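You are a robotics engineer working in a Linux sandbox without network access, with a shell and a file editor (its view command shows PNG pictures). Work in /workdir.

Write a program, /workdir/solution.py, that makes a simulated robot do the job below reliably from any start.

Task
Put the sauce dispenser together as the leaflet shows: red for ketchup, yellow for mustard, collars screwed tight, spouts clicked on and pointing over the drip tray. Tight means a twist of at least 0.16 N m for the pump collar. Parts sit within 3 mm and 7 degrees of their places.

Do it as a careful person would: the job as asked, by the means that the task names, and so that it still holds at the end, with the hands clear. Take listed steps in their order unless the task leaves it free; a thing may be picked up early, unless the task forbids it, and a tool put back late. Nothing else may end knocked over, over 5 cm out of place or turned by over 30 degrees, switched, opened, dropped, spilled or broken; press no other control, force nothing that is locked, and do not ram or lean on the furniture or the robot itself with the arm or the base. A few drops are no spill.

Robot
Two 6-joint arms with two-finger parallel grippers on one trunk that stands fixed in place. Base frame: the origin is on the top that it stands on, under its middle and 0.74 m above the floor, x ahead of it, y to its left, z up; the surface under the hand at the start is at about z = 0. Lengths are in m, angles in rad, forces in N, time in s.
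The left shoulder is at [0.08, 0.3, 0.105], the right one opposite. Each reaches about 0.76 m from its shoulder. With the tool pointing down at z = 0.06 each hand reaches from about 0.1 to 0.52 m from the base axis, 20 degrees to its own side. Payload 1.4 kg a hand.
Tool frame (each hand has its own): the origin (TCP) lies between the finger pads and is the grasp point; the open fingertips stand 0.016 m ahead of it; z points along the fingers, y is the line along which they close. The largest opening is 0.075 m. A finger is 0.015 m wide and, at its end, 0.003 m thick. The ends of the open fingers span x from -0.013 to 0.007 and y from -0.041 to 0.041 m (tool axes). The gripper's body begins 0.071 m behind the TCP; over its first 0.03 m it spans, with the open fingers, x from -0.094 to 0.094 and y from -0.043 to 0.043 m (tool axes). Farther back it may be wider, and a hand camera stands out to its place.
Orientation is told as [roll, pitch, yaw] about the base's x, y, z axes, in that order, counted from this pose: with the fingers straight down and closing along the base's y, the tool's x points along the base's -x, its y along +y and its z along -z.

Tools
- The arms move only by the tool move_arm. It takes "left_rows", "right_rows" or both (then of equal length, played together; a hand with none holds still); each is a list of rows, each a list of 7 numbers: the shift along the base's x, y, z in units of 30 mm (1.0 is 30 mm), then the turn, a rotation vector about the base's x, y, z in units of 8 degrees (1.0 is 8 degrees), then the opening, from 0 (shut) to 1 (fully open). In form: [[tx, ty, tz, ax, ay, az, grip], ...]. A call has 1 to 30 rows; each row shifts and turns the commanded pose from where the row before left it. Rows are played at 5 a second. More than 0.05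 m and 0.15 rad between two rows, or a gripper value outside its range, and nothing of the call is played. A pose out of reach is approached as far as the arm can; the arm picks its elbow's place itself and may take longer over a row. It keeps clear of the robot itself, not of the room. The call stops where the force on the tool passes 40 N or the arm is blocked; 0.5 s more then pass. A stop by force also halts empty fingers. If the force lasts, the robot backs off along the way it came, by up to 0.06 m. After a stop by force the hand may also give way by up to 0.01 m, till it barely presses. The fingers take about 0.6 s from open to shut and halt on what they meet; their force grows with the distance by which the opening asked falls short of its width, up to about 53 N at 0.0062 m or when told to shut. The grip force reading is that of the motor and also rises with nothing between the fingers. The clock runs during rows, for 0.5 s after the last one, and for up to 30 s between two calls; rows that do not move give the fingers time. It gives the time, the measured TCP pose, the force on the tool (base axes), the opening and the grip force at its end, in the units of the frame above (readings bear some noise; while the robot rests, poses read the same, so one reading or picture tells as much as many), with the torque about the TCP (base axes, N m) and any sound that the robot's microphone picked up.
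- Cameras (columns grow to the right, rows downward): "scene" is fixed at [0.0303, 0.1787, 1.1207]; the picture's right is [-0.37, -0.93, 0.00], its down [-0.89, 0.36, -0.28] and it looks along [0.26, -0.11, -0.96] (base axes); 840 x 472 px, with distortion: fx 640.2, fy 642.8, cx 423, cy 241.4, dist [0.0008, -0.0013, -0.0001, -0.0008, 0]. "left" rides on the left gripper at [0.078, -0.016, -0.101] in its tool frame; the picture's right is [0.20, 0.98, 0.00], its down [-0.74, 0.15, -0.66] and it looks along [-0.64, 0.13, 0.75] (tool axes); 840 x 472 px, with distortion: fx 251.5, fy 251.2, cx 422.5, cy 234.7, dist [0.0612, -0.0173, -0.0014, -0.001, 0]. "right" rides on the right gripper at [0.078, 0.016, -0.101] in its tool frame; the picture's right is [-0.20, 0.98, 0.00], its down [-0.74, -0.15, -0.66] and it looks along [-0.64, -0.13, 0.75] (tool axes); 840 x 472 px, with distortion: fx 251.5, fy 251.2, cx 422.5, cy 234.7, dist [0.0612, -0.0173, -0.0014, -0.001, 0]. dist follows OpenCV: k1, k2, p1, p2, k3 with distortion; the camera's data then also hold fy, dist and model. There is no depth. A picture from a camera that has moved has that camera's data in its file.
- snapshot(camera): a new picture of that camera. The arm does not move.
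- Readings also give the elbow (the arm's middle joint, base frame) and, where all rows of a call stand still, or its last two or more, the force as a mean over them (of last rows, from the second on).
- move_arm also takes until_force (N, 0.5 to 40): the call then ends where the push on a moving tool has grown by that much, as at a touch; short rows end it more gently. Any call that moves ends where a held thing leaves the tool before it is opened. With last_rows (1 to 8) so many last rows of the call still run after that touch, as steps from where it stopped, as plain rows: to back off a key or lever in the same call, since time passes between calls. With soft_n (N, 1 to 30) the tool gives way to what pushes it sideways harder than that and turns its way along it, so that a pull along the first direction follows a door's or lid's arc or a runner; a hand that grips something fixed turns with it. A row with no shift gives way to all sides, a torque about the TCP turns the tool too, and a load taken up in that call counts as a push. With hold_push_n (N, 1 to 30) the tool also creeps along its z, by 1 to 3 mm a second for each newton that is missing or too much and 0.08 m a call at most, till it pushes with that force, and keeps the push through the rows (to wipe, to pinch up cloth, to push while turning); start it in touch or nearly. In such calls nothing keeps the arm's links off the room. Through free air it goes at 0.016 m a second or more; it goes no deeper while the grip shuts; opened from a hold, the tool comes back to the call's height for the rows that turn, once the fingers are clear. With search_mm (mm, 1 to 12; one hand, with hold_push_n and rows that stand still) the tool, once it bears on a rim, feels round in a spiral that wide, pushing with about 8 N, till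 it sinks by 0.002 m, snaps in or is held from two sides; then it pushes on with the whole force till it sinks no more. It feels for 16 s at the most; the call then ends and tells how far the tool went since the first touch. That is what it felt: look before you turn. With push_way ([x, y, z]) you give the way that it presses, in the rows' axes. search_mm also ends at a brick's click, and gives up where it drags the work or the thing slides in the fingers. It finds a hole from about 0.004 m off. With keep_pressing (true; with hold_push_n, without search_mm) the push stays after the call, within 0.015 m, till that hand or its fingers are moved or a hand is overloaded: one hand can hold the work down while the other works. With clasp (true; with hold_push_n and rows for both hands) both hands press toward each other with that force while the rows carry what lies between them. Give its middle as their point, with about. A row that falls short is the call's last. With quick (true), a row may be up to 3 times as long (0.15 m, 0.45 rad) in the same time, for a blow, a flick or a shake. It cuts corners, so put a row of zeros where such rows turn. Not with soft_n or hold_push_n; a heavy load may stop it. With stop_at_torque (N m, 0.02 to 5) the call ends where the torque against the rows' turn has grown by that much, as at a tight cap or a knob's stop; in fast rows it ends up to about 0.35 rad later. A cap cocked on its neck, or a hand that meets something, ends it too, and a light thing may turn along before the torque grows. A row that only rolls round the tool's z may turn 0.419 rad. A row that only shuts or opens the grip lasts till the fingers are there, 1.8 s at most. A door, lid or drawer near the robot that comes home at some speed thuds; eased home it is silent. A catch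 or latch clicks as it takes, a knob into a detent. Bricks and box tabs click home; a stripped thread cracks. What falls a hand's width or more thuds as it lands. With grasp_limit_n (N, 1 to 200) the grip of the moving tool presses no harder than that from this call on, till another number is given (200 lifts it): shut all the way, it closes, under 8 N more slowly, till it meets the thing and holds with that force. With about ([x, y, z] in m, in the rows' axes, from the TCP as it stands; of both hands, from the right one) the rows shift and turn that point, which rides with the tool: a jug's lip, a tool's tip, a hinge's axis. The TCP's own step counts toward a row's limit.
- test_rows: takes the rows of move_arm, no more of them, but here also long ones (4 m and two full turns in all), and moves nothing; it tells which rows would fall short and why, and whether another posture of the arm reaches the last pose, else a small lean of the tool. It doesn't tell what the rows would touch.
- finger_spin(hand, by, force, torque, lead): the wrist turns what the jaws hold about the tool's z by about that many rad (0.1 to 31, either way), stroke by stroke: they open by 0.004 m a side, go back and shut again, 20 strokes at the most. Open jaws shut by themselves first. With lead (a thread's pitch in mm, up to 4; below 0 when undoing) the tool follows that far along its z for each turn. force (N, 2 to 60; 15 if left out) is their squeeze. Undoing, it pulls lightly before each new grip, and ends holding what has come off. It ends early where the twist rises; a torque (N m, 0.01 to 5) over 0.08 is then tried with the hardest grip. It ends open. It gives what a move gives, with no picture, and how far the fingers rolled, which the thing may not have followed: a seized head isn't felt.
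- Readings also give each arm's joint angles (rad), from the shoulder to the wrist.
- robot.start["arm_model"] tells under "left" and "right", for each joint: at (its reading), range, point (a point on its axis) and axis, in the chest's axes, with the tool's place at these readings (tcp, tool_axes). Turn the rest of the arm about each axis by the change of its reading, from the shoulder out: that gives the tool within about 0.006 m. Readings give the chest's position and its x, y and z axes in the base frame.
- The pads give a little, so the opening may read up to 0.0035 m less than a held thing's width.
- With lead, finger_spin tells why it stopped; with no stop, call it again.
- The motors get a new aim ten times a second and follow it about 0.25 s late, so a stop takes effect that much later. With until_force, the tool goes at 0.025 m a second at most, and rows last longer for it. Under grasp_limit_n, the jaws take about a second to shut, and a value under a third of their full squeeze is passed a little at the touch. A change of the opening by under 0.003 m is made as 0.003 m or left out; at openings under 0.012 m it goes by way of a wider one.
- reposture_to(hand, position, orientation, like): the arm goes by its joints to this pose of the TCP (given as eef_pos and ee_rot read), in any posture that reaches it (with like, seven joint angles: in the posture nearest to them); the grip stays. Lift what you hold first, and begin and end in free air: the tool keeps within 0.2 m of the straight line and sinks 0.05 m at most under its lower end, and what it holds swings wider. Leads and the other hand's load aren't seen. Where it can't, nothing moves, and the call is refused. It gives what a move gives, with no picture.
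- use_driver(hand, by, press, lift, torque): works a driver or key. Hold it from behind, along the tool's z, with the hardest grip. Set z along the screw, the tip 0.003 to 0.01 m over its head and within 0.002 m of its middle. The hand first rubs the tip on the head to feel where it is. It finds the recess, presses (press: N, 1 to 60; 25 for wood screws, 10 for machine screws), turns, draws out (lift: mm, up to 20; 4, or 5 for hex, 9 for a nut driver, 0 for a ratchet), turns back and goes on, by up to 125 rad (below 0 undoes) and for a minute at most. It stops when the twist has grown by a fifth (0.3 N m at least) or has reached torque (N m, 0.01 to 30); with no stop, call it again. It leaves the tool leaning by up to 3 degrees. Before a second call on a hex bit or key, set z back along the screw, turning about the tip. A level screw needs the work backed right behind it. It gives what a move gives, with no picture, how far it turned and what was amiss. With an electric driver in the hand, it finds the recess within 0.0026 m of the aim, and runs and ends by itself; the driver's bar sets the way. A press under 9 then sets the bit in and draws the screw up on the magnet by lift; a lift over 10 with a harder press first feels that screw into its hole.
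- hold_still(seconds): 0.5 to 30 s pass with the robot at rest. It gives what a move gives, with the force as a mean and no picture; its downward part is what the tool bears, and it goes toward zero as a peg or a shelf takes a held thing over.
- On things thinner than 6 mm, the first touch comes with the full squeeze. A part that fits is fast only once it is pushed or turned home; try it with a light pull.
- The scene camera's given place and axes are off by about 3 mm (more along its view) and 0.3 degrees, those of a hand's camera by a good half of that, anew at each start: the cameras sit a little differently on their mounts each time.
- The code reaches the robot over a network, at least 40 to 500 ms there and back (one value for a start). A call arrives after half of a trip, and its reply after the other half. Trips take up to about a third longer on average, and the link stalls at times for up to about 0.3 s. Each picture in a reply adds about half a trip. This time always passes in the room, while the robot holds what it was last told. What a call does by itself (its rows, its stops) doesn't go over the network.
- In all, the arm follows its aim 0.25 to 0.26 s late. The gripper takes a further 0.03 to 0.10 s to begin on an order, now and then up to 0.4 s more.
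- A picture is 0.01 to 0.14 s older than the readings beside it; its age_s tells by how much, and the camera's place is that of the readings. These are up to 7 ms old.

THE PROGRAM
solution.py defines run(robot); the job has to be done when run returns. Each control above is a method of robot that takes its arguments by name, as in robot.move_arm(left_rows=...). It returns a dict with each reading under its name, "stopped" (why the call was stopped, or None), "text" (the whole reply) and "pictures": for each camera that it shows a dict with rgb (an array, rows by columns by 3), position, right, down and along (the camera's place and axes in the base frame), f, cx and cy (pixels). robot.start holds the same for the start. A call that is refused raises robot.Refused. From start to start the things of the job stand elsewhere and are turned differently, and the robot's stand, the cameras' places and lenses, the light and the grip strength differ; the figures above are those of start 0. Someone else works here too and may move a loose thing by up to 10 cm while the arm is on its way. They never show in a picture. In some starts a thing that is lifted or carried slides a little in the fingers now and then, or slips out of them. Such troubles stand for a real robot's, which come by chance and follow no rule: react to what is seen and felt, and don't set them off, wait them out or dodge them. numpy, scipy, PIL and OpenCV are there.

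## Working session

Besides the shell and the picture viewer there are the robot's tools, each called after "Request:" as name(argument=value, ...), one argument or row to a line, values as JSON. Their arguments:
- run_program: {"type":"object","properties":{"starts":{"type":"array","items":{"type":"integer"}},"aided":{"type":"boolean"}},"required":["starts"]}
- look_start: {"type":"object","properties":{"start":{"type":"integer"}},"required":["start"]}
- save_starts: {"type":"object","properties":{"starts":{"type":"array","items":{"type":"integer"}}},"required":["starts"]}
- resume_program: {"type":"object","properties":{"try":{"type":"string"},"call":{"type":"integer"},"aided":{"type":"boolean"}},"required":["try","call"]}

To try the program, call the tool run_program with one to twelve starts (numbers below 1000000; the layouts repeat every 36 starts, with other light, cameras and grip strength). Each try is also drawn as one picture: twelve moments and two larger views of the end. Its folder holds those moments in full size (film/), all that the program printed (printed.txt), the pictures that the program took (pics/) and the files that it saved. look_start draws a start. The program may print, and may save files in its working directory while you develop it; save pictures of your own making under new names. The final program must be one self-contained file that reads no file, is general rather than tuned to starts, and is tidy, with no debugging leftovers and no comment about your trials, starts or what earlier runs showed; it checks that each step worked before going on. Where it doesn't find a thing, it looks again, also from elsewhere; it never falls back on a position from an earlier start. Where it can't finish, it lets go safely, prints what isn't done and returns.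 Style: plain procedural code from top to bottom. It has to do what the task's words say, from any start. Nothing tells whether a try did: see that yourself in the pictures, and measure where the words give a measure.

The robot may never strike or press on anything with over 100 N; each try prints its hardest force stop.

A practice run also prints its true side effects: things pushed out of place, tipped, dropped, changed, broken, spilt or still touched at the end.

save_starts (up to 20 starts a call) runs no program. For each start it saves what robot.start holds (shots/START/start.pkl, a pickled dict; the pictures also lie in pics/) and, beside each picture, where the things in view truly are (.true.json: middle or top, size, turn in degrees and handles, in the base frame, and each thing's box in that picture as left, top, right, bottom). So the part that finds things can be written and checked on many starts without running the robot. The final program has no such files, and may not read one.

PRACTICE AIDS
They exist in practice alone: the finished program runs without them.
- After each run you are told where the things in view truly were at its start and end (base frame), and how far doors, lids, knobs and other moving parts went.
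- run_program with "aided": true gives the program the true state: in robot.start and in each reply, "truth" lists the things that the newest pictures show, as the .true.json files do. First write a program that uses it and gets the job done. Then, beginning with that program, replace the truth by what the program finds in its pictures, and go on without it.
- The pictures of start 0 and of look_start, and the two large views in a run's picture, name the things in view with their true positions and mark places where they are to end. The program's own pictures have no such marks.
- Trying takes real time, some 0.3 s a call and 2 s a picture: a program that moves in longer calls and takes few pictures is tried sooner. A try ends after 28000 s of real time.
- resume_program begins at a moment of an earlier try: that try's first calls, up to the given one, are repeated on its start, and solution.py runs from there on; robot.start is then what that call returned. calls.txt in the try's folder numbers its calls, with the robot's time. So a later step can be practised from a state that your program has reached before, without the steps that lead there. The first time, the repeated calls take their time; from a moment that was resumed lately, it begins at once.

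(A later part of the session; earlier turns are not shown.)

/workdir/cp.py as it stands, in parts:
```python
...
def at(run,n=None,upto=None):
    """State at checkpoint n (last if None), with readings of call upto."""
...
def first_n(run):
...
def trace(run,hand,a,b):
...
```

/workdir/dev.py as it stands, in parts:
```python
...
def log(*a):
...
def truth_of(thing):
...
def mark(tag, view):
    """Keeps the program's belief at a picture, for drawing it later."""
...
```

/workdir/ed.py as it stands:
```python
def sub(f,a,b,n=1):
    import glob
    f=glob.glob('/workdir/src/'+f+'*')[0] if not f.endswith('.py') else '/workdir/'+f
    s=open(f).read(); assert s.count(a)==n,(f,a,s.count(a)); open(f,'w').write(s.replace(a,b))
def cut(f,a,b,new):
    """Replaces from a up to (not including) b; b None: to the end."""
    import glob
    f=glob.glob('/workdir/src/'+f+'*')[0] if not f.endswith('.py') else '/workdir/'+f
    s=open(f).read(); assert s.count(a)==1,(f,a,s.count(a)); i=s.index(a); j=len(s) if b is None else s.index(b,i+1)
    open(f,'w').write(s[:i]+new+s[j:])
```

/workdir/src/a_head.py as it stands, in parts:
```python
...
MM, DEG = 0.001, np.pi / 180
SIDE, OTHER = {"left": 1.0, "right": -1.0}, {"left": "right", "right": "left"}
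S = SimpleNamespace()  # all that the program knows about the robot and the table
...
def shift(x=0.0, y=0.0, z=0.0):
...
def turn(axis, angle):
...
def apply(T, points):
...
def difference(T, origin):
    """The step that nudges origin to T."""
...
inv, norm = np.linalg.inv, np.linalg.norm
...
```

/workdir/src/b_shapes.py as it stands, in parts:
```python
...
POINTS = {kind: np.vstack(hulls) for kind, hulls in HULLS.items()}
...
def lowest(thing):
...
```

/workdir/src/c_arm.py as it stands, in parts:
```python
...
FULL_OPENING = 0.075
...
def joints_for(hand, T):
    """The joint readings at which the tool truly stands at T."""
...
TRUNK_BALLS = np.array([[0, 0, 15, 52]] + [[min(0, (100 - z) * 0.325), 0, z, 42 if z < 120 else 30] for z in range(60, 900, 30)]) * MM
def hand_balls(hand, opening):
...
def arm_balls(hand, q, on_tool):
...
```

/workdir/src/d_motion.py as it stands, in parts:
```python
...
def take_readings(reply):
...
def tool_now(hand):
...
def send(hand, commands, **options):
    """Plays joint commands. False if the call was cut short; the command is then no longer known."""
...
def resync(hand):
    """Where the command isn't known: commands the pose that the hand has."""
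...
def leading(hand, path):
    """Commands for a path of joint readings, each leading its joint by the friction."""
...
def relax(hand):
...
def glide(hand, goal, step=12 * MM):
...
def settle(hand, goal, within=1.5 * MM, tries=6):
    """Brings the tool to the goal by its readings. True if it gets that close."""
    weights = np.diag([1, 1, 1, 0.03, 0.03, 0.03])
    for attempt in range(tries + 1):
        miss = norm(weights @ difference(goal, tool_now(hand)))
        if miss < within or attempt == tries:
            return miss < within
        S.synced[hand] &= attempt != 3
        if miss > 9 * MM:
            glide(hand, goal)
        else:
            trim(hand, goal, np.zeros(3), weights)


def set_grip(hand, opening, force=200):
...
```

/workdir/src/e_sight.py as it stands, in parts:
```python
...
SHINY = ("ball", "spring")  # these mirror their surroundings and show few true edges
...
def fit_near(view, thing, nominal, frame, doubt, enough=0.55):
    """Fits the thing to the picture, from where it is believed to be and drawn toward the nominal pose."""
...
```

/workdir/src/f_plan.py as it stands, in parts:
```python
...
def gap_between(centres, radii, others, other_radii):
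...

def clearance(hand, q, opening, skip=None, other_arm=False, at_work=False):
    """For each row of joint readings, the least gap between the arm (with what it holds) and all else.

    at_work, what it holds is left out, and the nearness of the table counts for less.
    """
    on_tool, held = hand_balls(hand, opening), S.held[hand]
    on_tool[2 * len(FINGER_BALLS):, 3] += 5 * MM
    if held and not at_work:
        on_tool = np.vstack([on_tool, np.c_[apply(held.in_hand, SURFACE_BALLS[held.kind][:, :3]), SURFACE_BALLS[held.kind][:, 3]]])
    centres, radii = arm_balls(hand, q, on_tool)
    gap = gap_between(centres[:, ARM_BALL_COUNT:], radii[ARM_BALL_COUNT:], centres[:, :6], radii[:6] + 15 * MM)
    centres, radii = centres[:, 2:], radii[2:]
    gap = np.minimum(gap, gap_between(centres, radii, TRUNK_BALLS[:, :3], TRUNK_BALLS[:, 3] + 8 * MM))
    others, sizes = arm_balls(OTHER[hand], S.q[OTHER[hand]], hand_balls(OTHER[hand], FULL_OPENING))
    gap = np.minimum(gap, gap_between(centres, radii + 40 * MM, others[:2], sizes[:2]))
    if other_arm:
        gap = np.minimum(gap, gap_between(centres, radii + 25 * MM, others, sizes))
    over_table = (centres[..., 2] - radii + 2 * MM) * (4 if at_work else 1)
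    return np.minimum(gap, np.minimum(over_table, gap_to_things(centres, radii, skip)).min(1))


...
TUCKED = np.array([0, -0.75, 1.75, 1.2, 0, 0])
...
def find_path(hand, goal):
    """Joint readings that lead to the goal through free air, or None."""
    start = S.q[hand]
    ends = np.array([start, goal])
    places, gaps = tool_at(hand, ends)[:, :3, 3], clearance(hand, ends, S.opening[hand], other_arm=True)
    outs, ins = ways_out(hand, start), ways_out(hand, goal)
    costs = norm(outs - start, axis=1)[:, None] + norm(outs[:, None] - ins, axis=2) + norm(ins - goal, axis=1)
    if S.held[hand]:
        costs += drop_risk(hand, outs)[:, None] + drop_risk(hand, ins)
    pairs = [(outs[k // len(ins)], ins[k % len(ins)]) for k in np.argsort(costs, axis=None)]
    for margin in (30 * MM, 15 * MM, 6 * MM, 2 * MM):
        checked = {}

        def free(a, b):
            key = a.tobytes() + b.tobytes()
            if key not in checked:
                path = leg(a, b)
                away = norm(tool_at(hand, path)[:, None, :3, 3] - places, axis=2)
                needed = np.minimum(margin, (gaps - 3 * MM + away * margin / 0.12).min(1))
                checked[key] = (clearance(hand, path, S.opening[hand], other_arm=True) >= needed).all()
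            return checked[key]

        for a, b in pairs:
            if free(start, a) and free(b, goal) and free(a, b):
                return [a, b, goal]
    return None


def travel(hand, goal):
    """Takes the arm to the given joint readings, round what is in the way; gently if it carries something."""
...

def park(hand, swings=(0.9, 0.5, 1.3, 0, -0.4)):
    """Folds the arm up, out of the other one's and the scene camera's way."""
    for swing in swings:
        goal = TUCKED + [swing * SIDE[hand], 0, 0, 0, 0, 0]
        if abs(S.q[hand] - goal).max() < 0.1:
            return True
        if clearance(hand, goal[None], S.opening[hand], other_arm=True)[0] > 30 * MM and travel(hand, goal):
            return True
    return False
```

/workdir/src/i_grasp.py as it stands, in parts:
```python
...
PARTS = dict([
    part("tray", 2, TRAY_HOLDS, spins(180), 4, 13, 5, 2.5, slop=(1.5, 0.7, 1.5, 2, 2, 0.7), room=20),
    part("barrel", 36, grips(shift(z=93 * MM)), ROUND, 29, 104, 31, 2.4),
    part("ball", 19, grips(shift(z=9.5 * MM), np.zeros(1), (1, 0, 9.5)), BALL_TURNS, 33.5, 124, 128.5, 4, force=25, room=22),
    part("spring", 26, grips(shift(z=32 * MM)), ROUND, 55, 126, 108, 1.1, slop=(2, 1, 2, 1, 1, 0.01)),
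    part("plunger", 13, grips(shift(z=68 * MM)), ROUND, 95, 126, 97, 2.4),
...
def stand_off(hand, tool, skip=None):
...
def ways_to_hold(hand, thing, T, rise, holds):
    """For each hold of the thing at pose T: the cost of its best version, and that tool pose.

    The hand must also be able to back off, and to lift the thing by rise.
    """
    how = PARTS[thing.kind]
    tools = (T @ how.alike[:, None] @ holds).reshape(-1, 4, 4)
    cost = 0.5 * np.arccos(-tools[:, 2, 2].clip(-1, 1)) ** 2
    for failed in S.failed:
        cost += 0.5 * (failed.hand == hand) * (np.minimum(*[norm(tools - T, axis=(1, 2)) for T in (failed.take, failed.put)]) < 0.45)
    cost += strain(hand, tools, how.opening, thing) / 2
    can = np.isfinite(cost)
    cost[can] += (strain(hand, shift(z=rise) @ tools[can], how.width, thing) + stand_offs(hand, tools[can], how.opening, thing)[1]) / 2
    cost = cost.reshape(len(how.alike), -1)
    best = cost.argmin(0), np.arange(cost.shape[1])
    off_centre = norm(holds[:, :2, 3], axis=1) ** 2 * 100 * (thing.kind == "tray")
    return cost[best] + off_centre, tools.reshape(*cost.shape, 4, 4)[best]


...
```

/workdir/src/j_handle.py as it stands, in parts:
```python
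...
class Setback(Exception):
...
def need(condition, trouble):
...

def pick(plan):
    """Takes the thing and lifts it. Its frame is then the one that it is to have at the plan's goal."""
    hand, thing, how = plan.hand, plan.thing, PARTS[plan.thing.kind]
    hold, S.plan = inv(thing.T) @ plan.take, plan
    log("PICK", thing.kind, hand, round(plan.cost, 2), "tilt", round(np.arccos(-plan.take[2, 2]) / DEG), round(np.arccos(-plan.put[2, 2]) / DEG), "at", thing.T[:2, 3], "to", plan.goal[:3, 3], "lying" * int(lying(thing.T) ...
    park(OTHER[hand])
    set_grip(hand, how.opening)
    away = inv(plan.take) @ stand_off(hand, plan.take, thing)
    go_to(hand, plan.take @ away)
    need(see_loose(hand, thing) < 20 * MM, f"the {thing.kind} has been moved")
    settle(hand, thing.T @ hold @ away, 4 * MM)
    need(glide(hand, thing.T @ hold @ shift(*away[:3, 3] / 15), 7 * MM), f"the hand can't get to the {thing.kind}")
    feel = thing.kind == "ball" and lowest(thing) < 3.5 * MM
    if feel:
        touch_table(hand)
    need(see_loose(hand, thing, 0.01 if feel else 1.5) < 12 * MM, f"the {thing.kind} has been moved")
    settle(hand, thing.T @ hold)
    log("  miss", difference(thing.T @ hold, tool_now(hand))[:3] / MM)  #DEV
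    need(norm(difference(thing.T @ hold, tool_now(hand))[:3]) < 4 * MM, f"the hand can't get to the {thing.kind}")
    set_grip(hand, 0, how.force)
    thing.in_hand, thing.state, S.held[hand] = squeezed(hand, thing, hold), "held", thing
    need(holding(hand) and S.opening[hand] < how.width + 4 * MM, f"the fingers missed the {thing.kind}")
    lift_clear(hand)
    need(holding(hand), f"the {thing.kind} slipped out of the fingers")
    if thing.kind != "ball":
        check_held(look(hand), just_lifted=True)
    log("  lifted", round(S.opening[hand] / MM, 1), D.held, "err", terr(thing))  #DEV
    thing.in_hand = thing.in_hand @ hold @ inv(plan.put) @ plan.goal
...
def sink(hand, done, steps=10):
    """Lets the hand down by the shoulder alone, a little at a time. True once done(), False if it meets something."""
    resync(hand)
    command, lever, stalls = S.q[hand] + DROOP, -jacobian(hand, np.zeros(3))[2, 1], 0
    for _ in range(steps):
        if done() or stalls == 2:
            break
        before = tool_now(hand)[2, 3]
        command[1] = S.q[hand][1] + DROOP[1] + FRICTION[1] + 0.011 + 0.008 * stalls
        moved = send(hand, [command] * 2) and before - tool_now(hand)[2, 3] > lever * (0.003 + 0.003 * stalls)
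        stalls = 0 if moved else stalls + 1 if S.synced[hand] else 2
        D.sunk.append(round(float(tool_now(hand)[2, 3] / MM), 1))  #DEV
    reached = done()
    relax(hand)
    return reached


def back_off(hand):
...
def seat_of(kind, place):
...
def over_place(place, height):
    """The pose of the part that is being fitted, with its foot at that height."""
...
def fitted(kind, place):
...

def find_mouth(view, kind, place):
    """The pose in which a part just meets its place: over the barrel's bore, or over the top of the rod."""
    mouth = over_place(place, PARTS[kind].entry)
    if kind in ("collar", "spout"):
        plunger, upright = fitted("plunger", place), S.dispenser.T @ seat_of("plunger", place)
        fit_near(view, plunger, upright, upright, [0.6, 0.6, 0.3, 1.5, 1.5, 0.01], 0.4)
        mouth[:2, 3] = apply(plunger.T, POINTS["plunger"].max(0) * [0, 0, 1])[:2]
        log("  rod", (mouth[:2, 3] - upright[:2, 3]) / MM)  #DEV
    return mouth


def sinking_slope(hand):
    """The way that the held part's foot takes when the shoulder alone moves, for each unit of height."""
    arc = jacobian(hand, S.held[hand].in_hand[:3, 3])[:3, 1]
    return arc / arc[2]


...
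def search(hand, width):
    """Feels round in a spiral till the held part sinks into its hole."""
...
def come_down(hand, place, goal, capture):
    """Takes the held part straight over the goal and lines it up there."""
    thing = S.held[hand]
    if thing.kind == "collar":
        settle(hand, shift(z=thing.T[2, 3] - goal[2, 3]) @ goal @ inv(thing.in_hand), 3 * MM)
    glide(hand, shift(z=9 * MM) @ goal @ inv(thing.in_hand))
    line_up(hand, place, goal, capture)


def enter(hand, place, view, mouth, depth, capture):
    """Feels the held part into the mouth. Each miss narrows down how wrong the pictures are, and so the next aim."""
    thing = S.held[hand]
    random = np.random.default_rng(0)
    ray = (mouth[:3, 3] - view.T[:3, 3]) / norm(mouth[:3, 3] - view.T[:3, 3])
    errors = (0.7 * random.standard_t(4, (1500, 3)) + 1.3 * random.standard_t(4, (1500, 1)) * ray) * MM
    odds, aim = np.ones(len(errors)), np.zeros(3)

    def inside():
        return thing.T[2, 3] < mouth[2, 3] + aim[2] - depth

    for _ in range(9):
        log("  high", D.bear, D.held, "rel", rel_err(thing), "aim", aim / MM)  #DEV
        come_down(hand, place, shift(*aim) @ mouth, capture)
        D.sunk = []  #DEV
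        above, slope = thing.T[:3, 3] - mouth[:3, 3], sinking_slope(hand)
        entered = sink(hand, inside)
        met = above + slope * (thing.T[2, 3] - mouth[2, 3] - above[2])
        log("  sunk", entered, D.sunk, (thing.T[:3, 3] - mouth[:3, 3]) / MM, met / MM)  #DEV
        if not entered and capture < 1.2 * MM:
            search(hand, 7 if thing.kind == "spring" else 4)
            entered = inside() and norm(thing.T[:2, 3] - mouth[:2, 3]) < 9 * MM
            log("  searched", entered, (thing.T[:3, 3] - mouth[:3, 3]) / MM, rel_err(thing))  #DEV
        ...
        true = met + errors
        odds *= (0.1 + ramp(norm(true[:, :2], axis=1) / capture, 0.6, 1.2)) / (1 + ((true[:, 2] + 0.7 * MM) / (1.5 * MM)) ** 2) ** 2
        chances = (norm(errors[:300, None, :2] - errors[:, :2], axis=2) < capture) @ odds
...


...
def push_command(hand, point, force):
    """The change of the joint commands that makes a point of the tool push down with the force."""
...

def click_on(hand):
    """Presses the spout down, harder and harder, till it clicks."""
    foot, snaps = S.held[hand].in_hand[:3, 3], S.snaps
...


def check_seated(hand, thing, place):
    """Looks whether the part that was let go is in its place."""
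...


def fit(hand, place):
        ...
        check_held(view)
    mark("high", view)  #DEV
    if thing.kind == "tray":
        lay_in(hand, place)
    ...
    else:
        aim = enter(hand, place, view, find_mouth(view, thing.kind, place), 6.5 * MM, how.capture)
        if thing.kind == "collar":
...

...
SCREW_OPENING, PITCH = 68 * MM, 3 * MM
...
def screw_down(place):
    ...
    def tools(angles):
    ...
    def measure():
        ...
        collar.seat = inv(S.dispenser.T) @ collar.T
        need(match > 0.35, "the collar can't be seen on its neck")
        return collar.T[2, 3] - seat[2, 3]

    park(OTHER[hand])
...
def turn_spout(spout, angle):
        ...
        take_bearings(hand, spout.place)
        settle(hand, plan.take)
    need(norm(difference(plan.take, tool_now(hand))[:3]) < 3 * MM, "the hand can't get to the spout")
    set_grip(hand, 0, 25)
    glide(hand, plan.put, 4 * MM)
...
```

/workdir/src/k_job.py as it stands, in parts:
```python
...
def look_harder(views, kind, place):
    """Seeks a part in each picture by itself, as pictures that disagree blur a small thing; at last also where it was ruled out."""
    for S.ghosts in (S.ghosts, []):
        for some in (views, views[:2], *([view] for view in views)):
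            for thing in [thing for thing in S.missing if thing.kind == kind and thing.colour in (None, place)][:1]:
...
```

```bash
cd /workdir; cat > t.py <<'EOF'
from cp import *
run='028_start33'
lg,steps=at(run,831,836)
trace(run,'right',832,841); print(S.q)
calls=[c for c in lg['calls'] if isinstance(c[2],dict)]; n0=first_n(run)
print(calls[837-n0][2]['text'][-400:])
for n in (836,837,838,839):
    take_readings(calls[n-n0][2])
    c,r=arm_balls('right',S.q['right'],hand_balls('right',S.opening['right']))
    o,ro=arm_balls('left',S.q['left'],hand_balls('left',0.075))
    g=norm(c[:,None]-TRUNK_BALLS[:,:3],axis=2)-r[:,None]-TRUNK_BALLS[:,3]; i=np.unravel_index(g.argmin(),g.shape)
    h=norm(c[:,None]-o,axis=2)-r[:,None]-ro; j=np.unravel_index(h.argmin(),h.shape)
    print(n,S.q['right'],'trunk',round(g.min()/MM),i,c[i[0]],'other',round(h.min()/MM),j,clearance('right',S.q['right'][None],S.opening['right'],other_arm=True))
EOF
python3 t.py; ls runs/028_start33/film
```

```text
832 snapshot
833 move [-0.912 -0.753  1.745  1.204  0.01   0.005] [ 171.5 -441.8  305.6] [0.2, 0.5, -0.2] [0.01, 0.0, -0.02] 
834 move [0. 0. 0. 0. 0. 0.] [ 171.5 -441.8  305.6] [0.5, -0.2, 0.4] [0.01, -0.01, 0.04] 
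835 repo [0. 0. 0. 0. 0. 0.] [ 171.5 -441.8  305.6] [0.1, 0.2, -0.3] [0.01, -0.02, 0.01] 
836 move [2129. 1011. -167.  -26.  708. 1319.] [112.2  62.1 127.4] [-2.1, -3.1, -2.3] [-0.1, -0.08, -0.04] 
837 move [363. 185. -26. -21. 128. 242.] [-38.   77.8  80.3] [0.9, -6.4, -0.6] [-0.11, -0.14, -0.05] 
838 move [-0.  2. -2.  1.  2.  5.] [-38.2  78.2  80.2] [0.8, -6.4, -0.8] [-0.09, -0.08, -0.03] 
839 repo [-3.  0. -1.  1. -2.  2.] [-36.8  78.6  80.1] [1.4, -0.6, -0.3] [-0.04, -0.01, 0.02] 
840 move [ -84.    6. -129.  214.   -3.  122.] [ -5.3  76.2 110.8] [-1.6, -2.8, -1.6] [0.03, 0.02, -0.02] 
841 snapshot
{'left': array([ 0.906, -0.764,  1.751,  1.209,  0.002, -0.   ]), 'right': array([1.216, 0.258, 1.578, 1.178, 0.718, 1.324])}
 0.724, -1.571]
right_elbow: [0.0588, -0.1662, 0.343]
right hand out of reach, approached as far as the arm can: row 5 (row 5: the arm would meet the other arm; short by 0.011 m and 0.035 rad)
right joints allow a turn about the tool's z of: [0.0, 0.0]
the right forearm leant on something, up to 9 N
chest position: [-0.0, 0.0, 0.1051]
chest axes: [[1.0, 0.0, 0.0], [0.0, 1.0, 0.0], [0.0, 0.0, 1.0]]
836 [1.216 0.258 1.578 1.178 0.718 1.324] trunk 50 (np.int64(13), np.int64(2)) [0.08  0.044 0.121] other 105 (np.int64(45), np.int64(5)) [0.042]
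837 [1.579 0.443 1.552 1.157 0.846 1.566] trunk -4 (np.int64(22), np.int64(3)) [-0.01   0.039  0.127] other 3 (np.int64(12), np.int64(5)) [-0.022]
838 [1.579 0.445 1.55  1.158 0.848 1.57 ] trunk -4 (np.int64(22), np.int64(3)) [-0.01   0.039  0.127] other 3 (np.int64(12), np.int64(5)) [-0.022]
839 [1.576 0.445 1.55  1.159 0.846 1.572] trunk -4 (np.int64(22), np.int64(3)) [-0.009  0.04   0.127] other 4 (np.int64(12), np.int64(5)) [-0.021]
00_0s.png
01_51s.png
02_192s.png
03_294s.png
04_546s.png
05_769s.png
06_999s.png
07_1233s.png
08_1612s.png
09_1810s.png
10_2064s.png
11_2065s.png
```

```bash
cd /workdir; cat > e.py <<'EOF'
from ed import *
# --- spring entry
cut('j', "    random = np.random.default_rng(0)\n    ray", "    def inside():", '''    random, spring = np.random.default_rng(len(S.failed)), thing.kind == "spring"
    ray = (mouth[:3, 3] - view.T[:3, 3]) / norm(mouth[:3, 3] - view.T[:3, 3])
    across, along = 0.7 + 0.3 * len(S.failed), 2.5 if spring else 1.3
    errors = (across * random.standard_t(4, (1500, 3)) + along * random.standard_t(4, (1500, 1)) * ray) * MM
    odds, aim = np.ones(len(errors)), np.zeros(3)

''')
sub('j', "    for _ in range(9):\n        log(\"  high\"", "    for misses in range(9):\n        log(\"  high\"")
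sub('j', '''        if not entered and capture < 1.2 * MM:
            search(hand, 7 if thing.kind == "spring" else 4)
''', '''        if not entered and capture < 1.2 * MM and (misses > 3 or not spring):  # a search may twist a spring in the fingers
            search(hand, 4)
''')
sub('j', "((true[:, 2] + 0.7 * MM) / (1.5 * MM))", "((true[:, 2] + 0.5 * MM) / (1.2 * MM))")
# --- closing in
sub('d', "        if miss < within or attempt == tries:\n            return miss < within\n", "        if miss < within * (1 + 0.15 * attempt) or attempt == tries:\n            return miss\n")
sub('d', '"""Brings the tool to the goal by its readings. True if it gets that close."""', '"""Brings the tool to the goal by its readings. Gives by how much it misses it."""')
sub('j', '''    settle(hand, thing.T @ hold)
    log("  miss", difference(thing.T @ hold, tool_now(hand))[:3] / MM)  #DEV
    need(norm(difference(thing.T @ hold, tool_now(hand))[:3]) < 4 * MM, f"the hand can't get to the {thing.kind}")
''', '''    need(close_in(hand, thing.T @ hold), f"the hand can't get to the {thing.kind}")
''')
sub('j', '''def pick(plan):''', '''def close_in(hand, goal):
    """Brings the open hand to the goal or, if something such as the table holds it up, to just over the goal."""
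    for rise in np.array([0, 2.5, 5]) * MM:
        miss = settle(hand, shift(z=rise) @ goal)
        log("  miss", difference(goal, tool_now(hand))[:3] / MM)  #DEV
        if miss < 4 * MM:
            return True
        glide(hand, shift(z=16 * MM) @ goal)
    return False


def pick(plan):''')
sub('j', '''    feel = thing.kind == "ball" and lowest(thing) < 3.5 * MM
''', '''    feel = thing.kind in SHINY and (thing.T @ hold)[2, 3] < 24 * MM and lowest(thing) < 3.5 * MM
''')
sub('j', '''        settle(hand, plan.take)
    need(norm(difference(plan.take, tool_now(hand))[:3]) < 3 * MM, "the hand can't get to the spout")
''', '''        miss = settle(hand, plan.take)
    need(miss < 3.5 * MM, "the hand can't get to the spout")
''')
sub('i', "cost += 0.5 * (failed.hand == hand) * (", "cost += (failed.hand == hand) * (")
# --- click
cut('j', "def click_on(hand):", "def check_seated", '''def right_rod(hand, upright):
    """Leans the held spout back a little before it is let go: from there its weight rights the rod, but not from the front."""
    for _ in range(2):
        glide(hand, upright @ shift(y=3.5 * MM) @ turn("x", -3 * DEG), 4 * MM)


def click_on(hand, place):
    """Presses the spout straight down, harder and harder, till it clicks."""
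    spout, snaps = S.held[hand], S.snaps
    for force in (3, 6, 9, 12, 15, 18, 21, 25, 29):
        resync(hand)
        goal = joints_for(hand, over_place(place, spout.T[2, 3] - 3 * MM) @ inv(spout.in_hand))
        send(hand, leading(hand, [goal]) + push_command(hand, spout.in_hand[:3, 3], force))
        log("  press", force, S.reply[hand + "_force"], round(spout.T[2, 3] / MM, 1), (difference(spout.T, over_place(place, 0))[[0, 1, 3, 4]] / [MM, MM, DEG, DEG]).round(1))  #DEV
        if S.snaps > snaps:
            break
    relax(hand)
    need(S.snaps > snaps, "the spout doesn't click on")
    lean_back(hand, over_place(place, PARTS["spout"].seat), spout.in_hand)


''')
cut('j', "def right_rod(", "def click_on", '''def lean_back(hand, seat, in_hand):
    """Leans a fitted spout back before it is let go: its weight rights the rod from there, but not from a lean to the front."""
    for _ in range(2):
        glide(hand, seat @ shift(y=3 * MM) @ turn("x", -3 * DEG) @ inv(in_hand), 4 * MM)
    log("  leant", difference(tool_now(hand) @ in_hand, seat) / [MM, MM, MM, DEG, DEG, DEG], S.reply[hand + "_force"])  #DEV


''')
sub('j', "        click_on(hand)\n", "        click_on(hand, place)\n")
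sub('j', '''    relax(hand)
    set_grip(hand, opening)
    spout.T = plan.goal
''', '''    lean_back(hand, plan.goal, inv(plan.put) @ plan.goal)
    set_grip(hand, opening)
    spout.T = plan.goal
''')
# --- the rod
cut('j', "def find_mouth(", "def sinking_slope", '''def find_rod(view, place):
    """Measures how the plunger leans in its barrel."""
    plunger, upright = fitted("plunger", place), S.dispenser.T @ seat_of("plunger", place)
    plunger.T = upright
    fit_near(view, plunger, upright, upright, [0.6, 0.6, 0.3, 1.5, 1.5, 0.01], 0.4)
    plunger.seat = inv(S.dispenser.T) @ plunger.T
    log("  rod", (apply(plunger.T, np.array([0, 0, 0.08])) - apply(upright, np.array([0, 0, 0.08])))[:2] / MM, truth_of(plunger) and truth_of(plunger)["tilt"])  #DEV


def mouth_of(kind, place):
    """The pose in which a part just meets its place: over the barrel's bore, or over the top of the rod."""
    mouth = over_place(place, PARTS[kind].entry)
    if kind in ("collar", "spout"):
        mouth[:2, 3] = apply(fitted("plunger", place).T, POINTS["plunger"].max(0) * [0, 0, 1])[:2]
    return mouth


''')
sub('j', '''    mark("high", view)  #DEV
''', '''    if thing.kind == "collar":
        find_rod(view, place)
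    mark("high", view)  #DEV
''')
sub('j', "find_mouth(view, thing.kind, place)", "mouth_of(thing.kind, place)")
sub('j', '''        need(match > 0.35, "the collar can't be seen on its neck")
''', '''        need(match > 0.35, "the collar can't be seen on its neck")
        find_rod(view, place)
''')
# --- the other arm
sub('f', '''def clearance(hand, q,''', '''def gap_to_arm(hand, q, centres, radii, count=None):
    """The gap between balls and the given arm, or its first so many balls."""
    others, sizes = arm_balls(hand, q, hand_balls(hand, FULL_OPENING))
    return gap_between(centres, radii, others[:count], sizes[:count])


def clearance(hand, q,''')
sub('f', '''    others, sizes = arm_balls(OTHER[hand], S.q[OTHER[hand]], hand_balls(OTHER[hand], FULL_OPENING))
    gap = np.minimum(gap, gap_between(centres, radii + 40 * MM, others[:2], sizes[:2]))
    if other_arm:
        gap = np.minimum(gap, gap_between(centres, radii + 25 * MM, others, sizes))
''', '''    gap = np.minimum(gap, gap_to_arm(OTHER[hand], S.q[OTHER[hand]], centres, radii + 40 * MM, 2))
    if other_arm:
        gap = np.minimum(gap, gap_to_arm(OTHER[hand], S.q[OTHER[hand]], centres, radii + 25 * MM))
''')
sub('f', '''    outs, ins = ways_out''', '''    gaps[1] = max(gaps[1], -4 * MM)
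    outs, ins = ways_out''')
cut('f', "def park(hand,", None, '''SWINGS = (0.9, 0.5, 1.3, 0, -0.4)


def tucked(hand, swing):
    return TUCKED + [swing * SIDE[hand], 0, 0, 0, 0, 0]


def park(hand, swings=SWINGS):
    """Folds the arm up, out of the other one's and the scene camera's way."""
    for swing in swings:
        goal = tucked(hand, swing)
        if abs(S.q[hand] - goal).max() < 0.1:
            return True
        if clearance(hand, goal[None], S.opening[hand], other_arm=True)[0] > 30 * MM and travel(hand, goal):
            return True
    return False


def make_way(hand, *tools):
    """Parks the other arm where it leaves this one room for the given tool poses."""
    other, balls = OTHER[hand], arm_balls(hand, joints_for(hand, np.array(tools)), hand_balls(hand, FULL_OPENING))
    park(other, sorted(SWINGS + (1.7,), key=lambda swing: -min(gap_to_arm(other, tucked(other, swing), *balls).min(), 70 * MM)))
''')
sub('j', '''    park(OTHER[hand])
    set_grip(hand, how.opening)
    away = inv(plan.take) @ stand_off(hand, plan.take, thing)
''', '''    make_way(hand, plan.take, plan.put)
    set_grip(hand, how.opening)
    away = inv(plan.take) @ stand_off(hand, plan.take, thing)
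''')
sub('j', '''    park(OTHER[hand])
    set_grip(hand, SCREW_OPENING)
''', '''    make_way(hand, *tools(angles))
    set_grip(hand, SCREW_OPENING)
''')
sub('j', '''    park(OTHER[hand])
    set_grip(hand, opening)
''', '''    make_way(hand, plan.take, plan.put)
    set_grip(hand, opening)
''')
sub('k', '''    for S.ghosts in (S.ghosts, []):
        for some in''', '''    for ghosts in (S.ghosts, []):
        S.ghosts = ghosts
        for some in''')
EOF
python3 e.py && python3 build.py dev; grep -n "settle(" src/*.py | cut -c1-120; cat rp.py | cut -c1-180
```

```text
2536 lines
src/d_motion.py:147:def settle(hand, goal, within=1.5 * MM, tries=6):
src/j_handle.py:129:        miss = settle(hand, shift(z=rise) @ goal)
src/j_handle.py:147:    settle(hand, thing.T @ hold @ away, 4 * MM)
src/j_handle.py:201:    settle(hand, over, 2 * MM)
src/j_handle.py:332:        settle(hand, shift(z=thing.T[2, 3] - goal[2, 3]) @ goal @ inv(thing.in_hand), 3 * MM)
src/j_handle.py:582:            settle(hand, tools(angles[-1]), 3 * MM)
src/j_handle.py:584:        settle(hand, tools(angles[-1]), 1.5 * MM)
src/j_handle.py:657:        miss = settle(hand, plan.take)
src/j_handle.py:661:    settle(hand, plan.put, tries=2)
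"""Offline replay of a try's survey pictures."""
from show import *
def shots(run):
    lg=logof(run); begin(RS(lg['calls'][0][2])); D.truth=lg['calls'][0][2].get('truth')
    out=[(0,'scene',lg['calls'][0][2],lg['calls'][0][2])]; last=lg['calls'][0][2]
    for c in lg['calls'][1:]:
        if not isinstance(c[2],dict): continue
        if 'left_ee_rot' in c[2]: last=c[2]
        if c[0]=='snapshot':
            cam=c[1]['camera']; out.append((c[2]['pictures'][cam]['rgb'],cam,c[2],last))
    return out
def mkview(run,s):
    n,cam,rep,last=s; take_readings(last); D.n=n
    p=dict(rep['pictures'][cam]); p['rgb']=rgb_of(run,n,cam); v=view_of(cam,p); v.rgb=p['rgb']
    for t in rep.get('truth') or []:
        if not any(t['name']==u['name'] and norm(np.subtract(t['centre'],u['centre']))<.01 for u in D.truth): D.truth=D.truth+[t]
    return v
def stages(run):
    """Pictures of the first and second calibration (by the log's call numbers)."""
    ns=[int(l.split()[0][1:]) for l in open(f'runs/{run}/dbg.txt') if '] calibration' in l]
    sh=shots(run)
    return sh[:3],[s for s in sh[3:] if s[0]<=ns[0]],[s for s in sh[3:] if len(ns)>1 and ns[0]<s[0]<=ns[1]]
def cal(run,views,shs):
    for hand in SIDE:
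        views+=[mkview(run,s) for s in shs if s[1]==hand]
        S.calibration[hand]=guess_wrist(hand,[v for v in views if v.camera==hand])
    m=adjust_all(views,(10,7,5,3,2,2)); print('cal',np.round(m,2))
def offline(run,upto=2):
    a,b,c=stages(run); D.found=lambda t,f:0
    views=[mkview(run,s) for s in a]; map_afresh(views,[])
    cal(run,views,b); map_afresh(views,loose())
    if upto>1 and c: cal(run,views,c); map_afresh(views,loose('ball')+loose('spring'))
    return views
```

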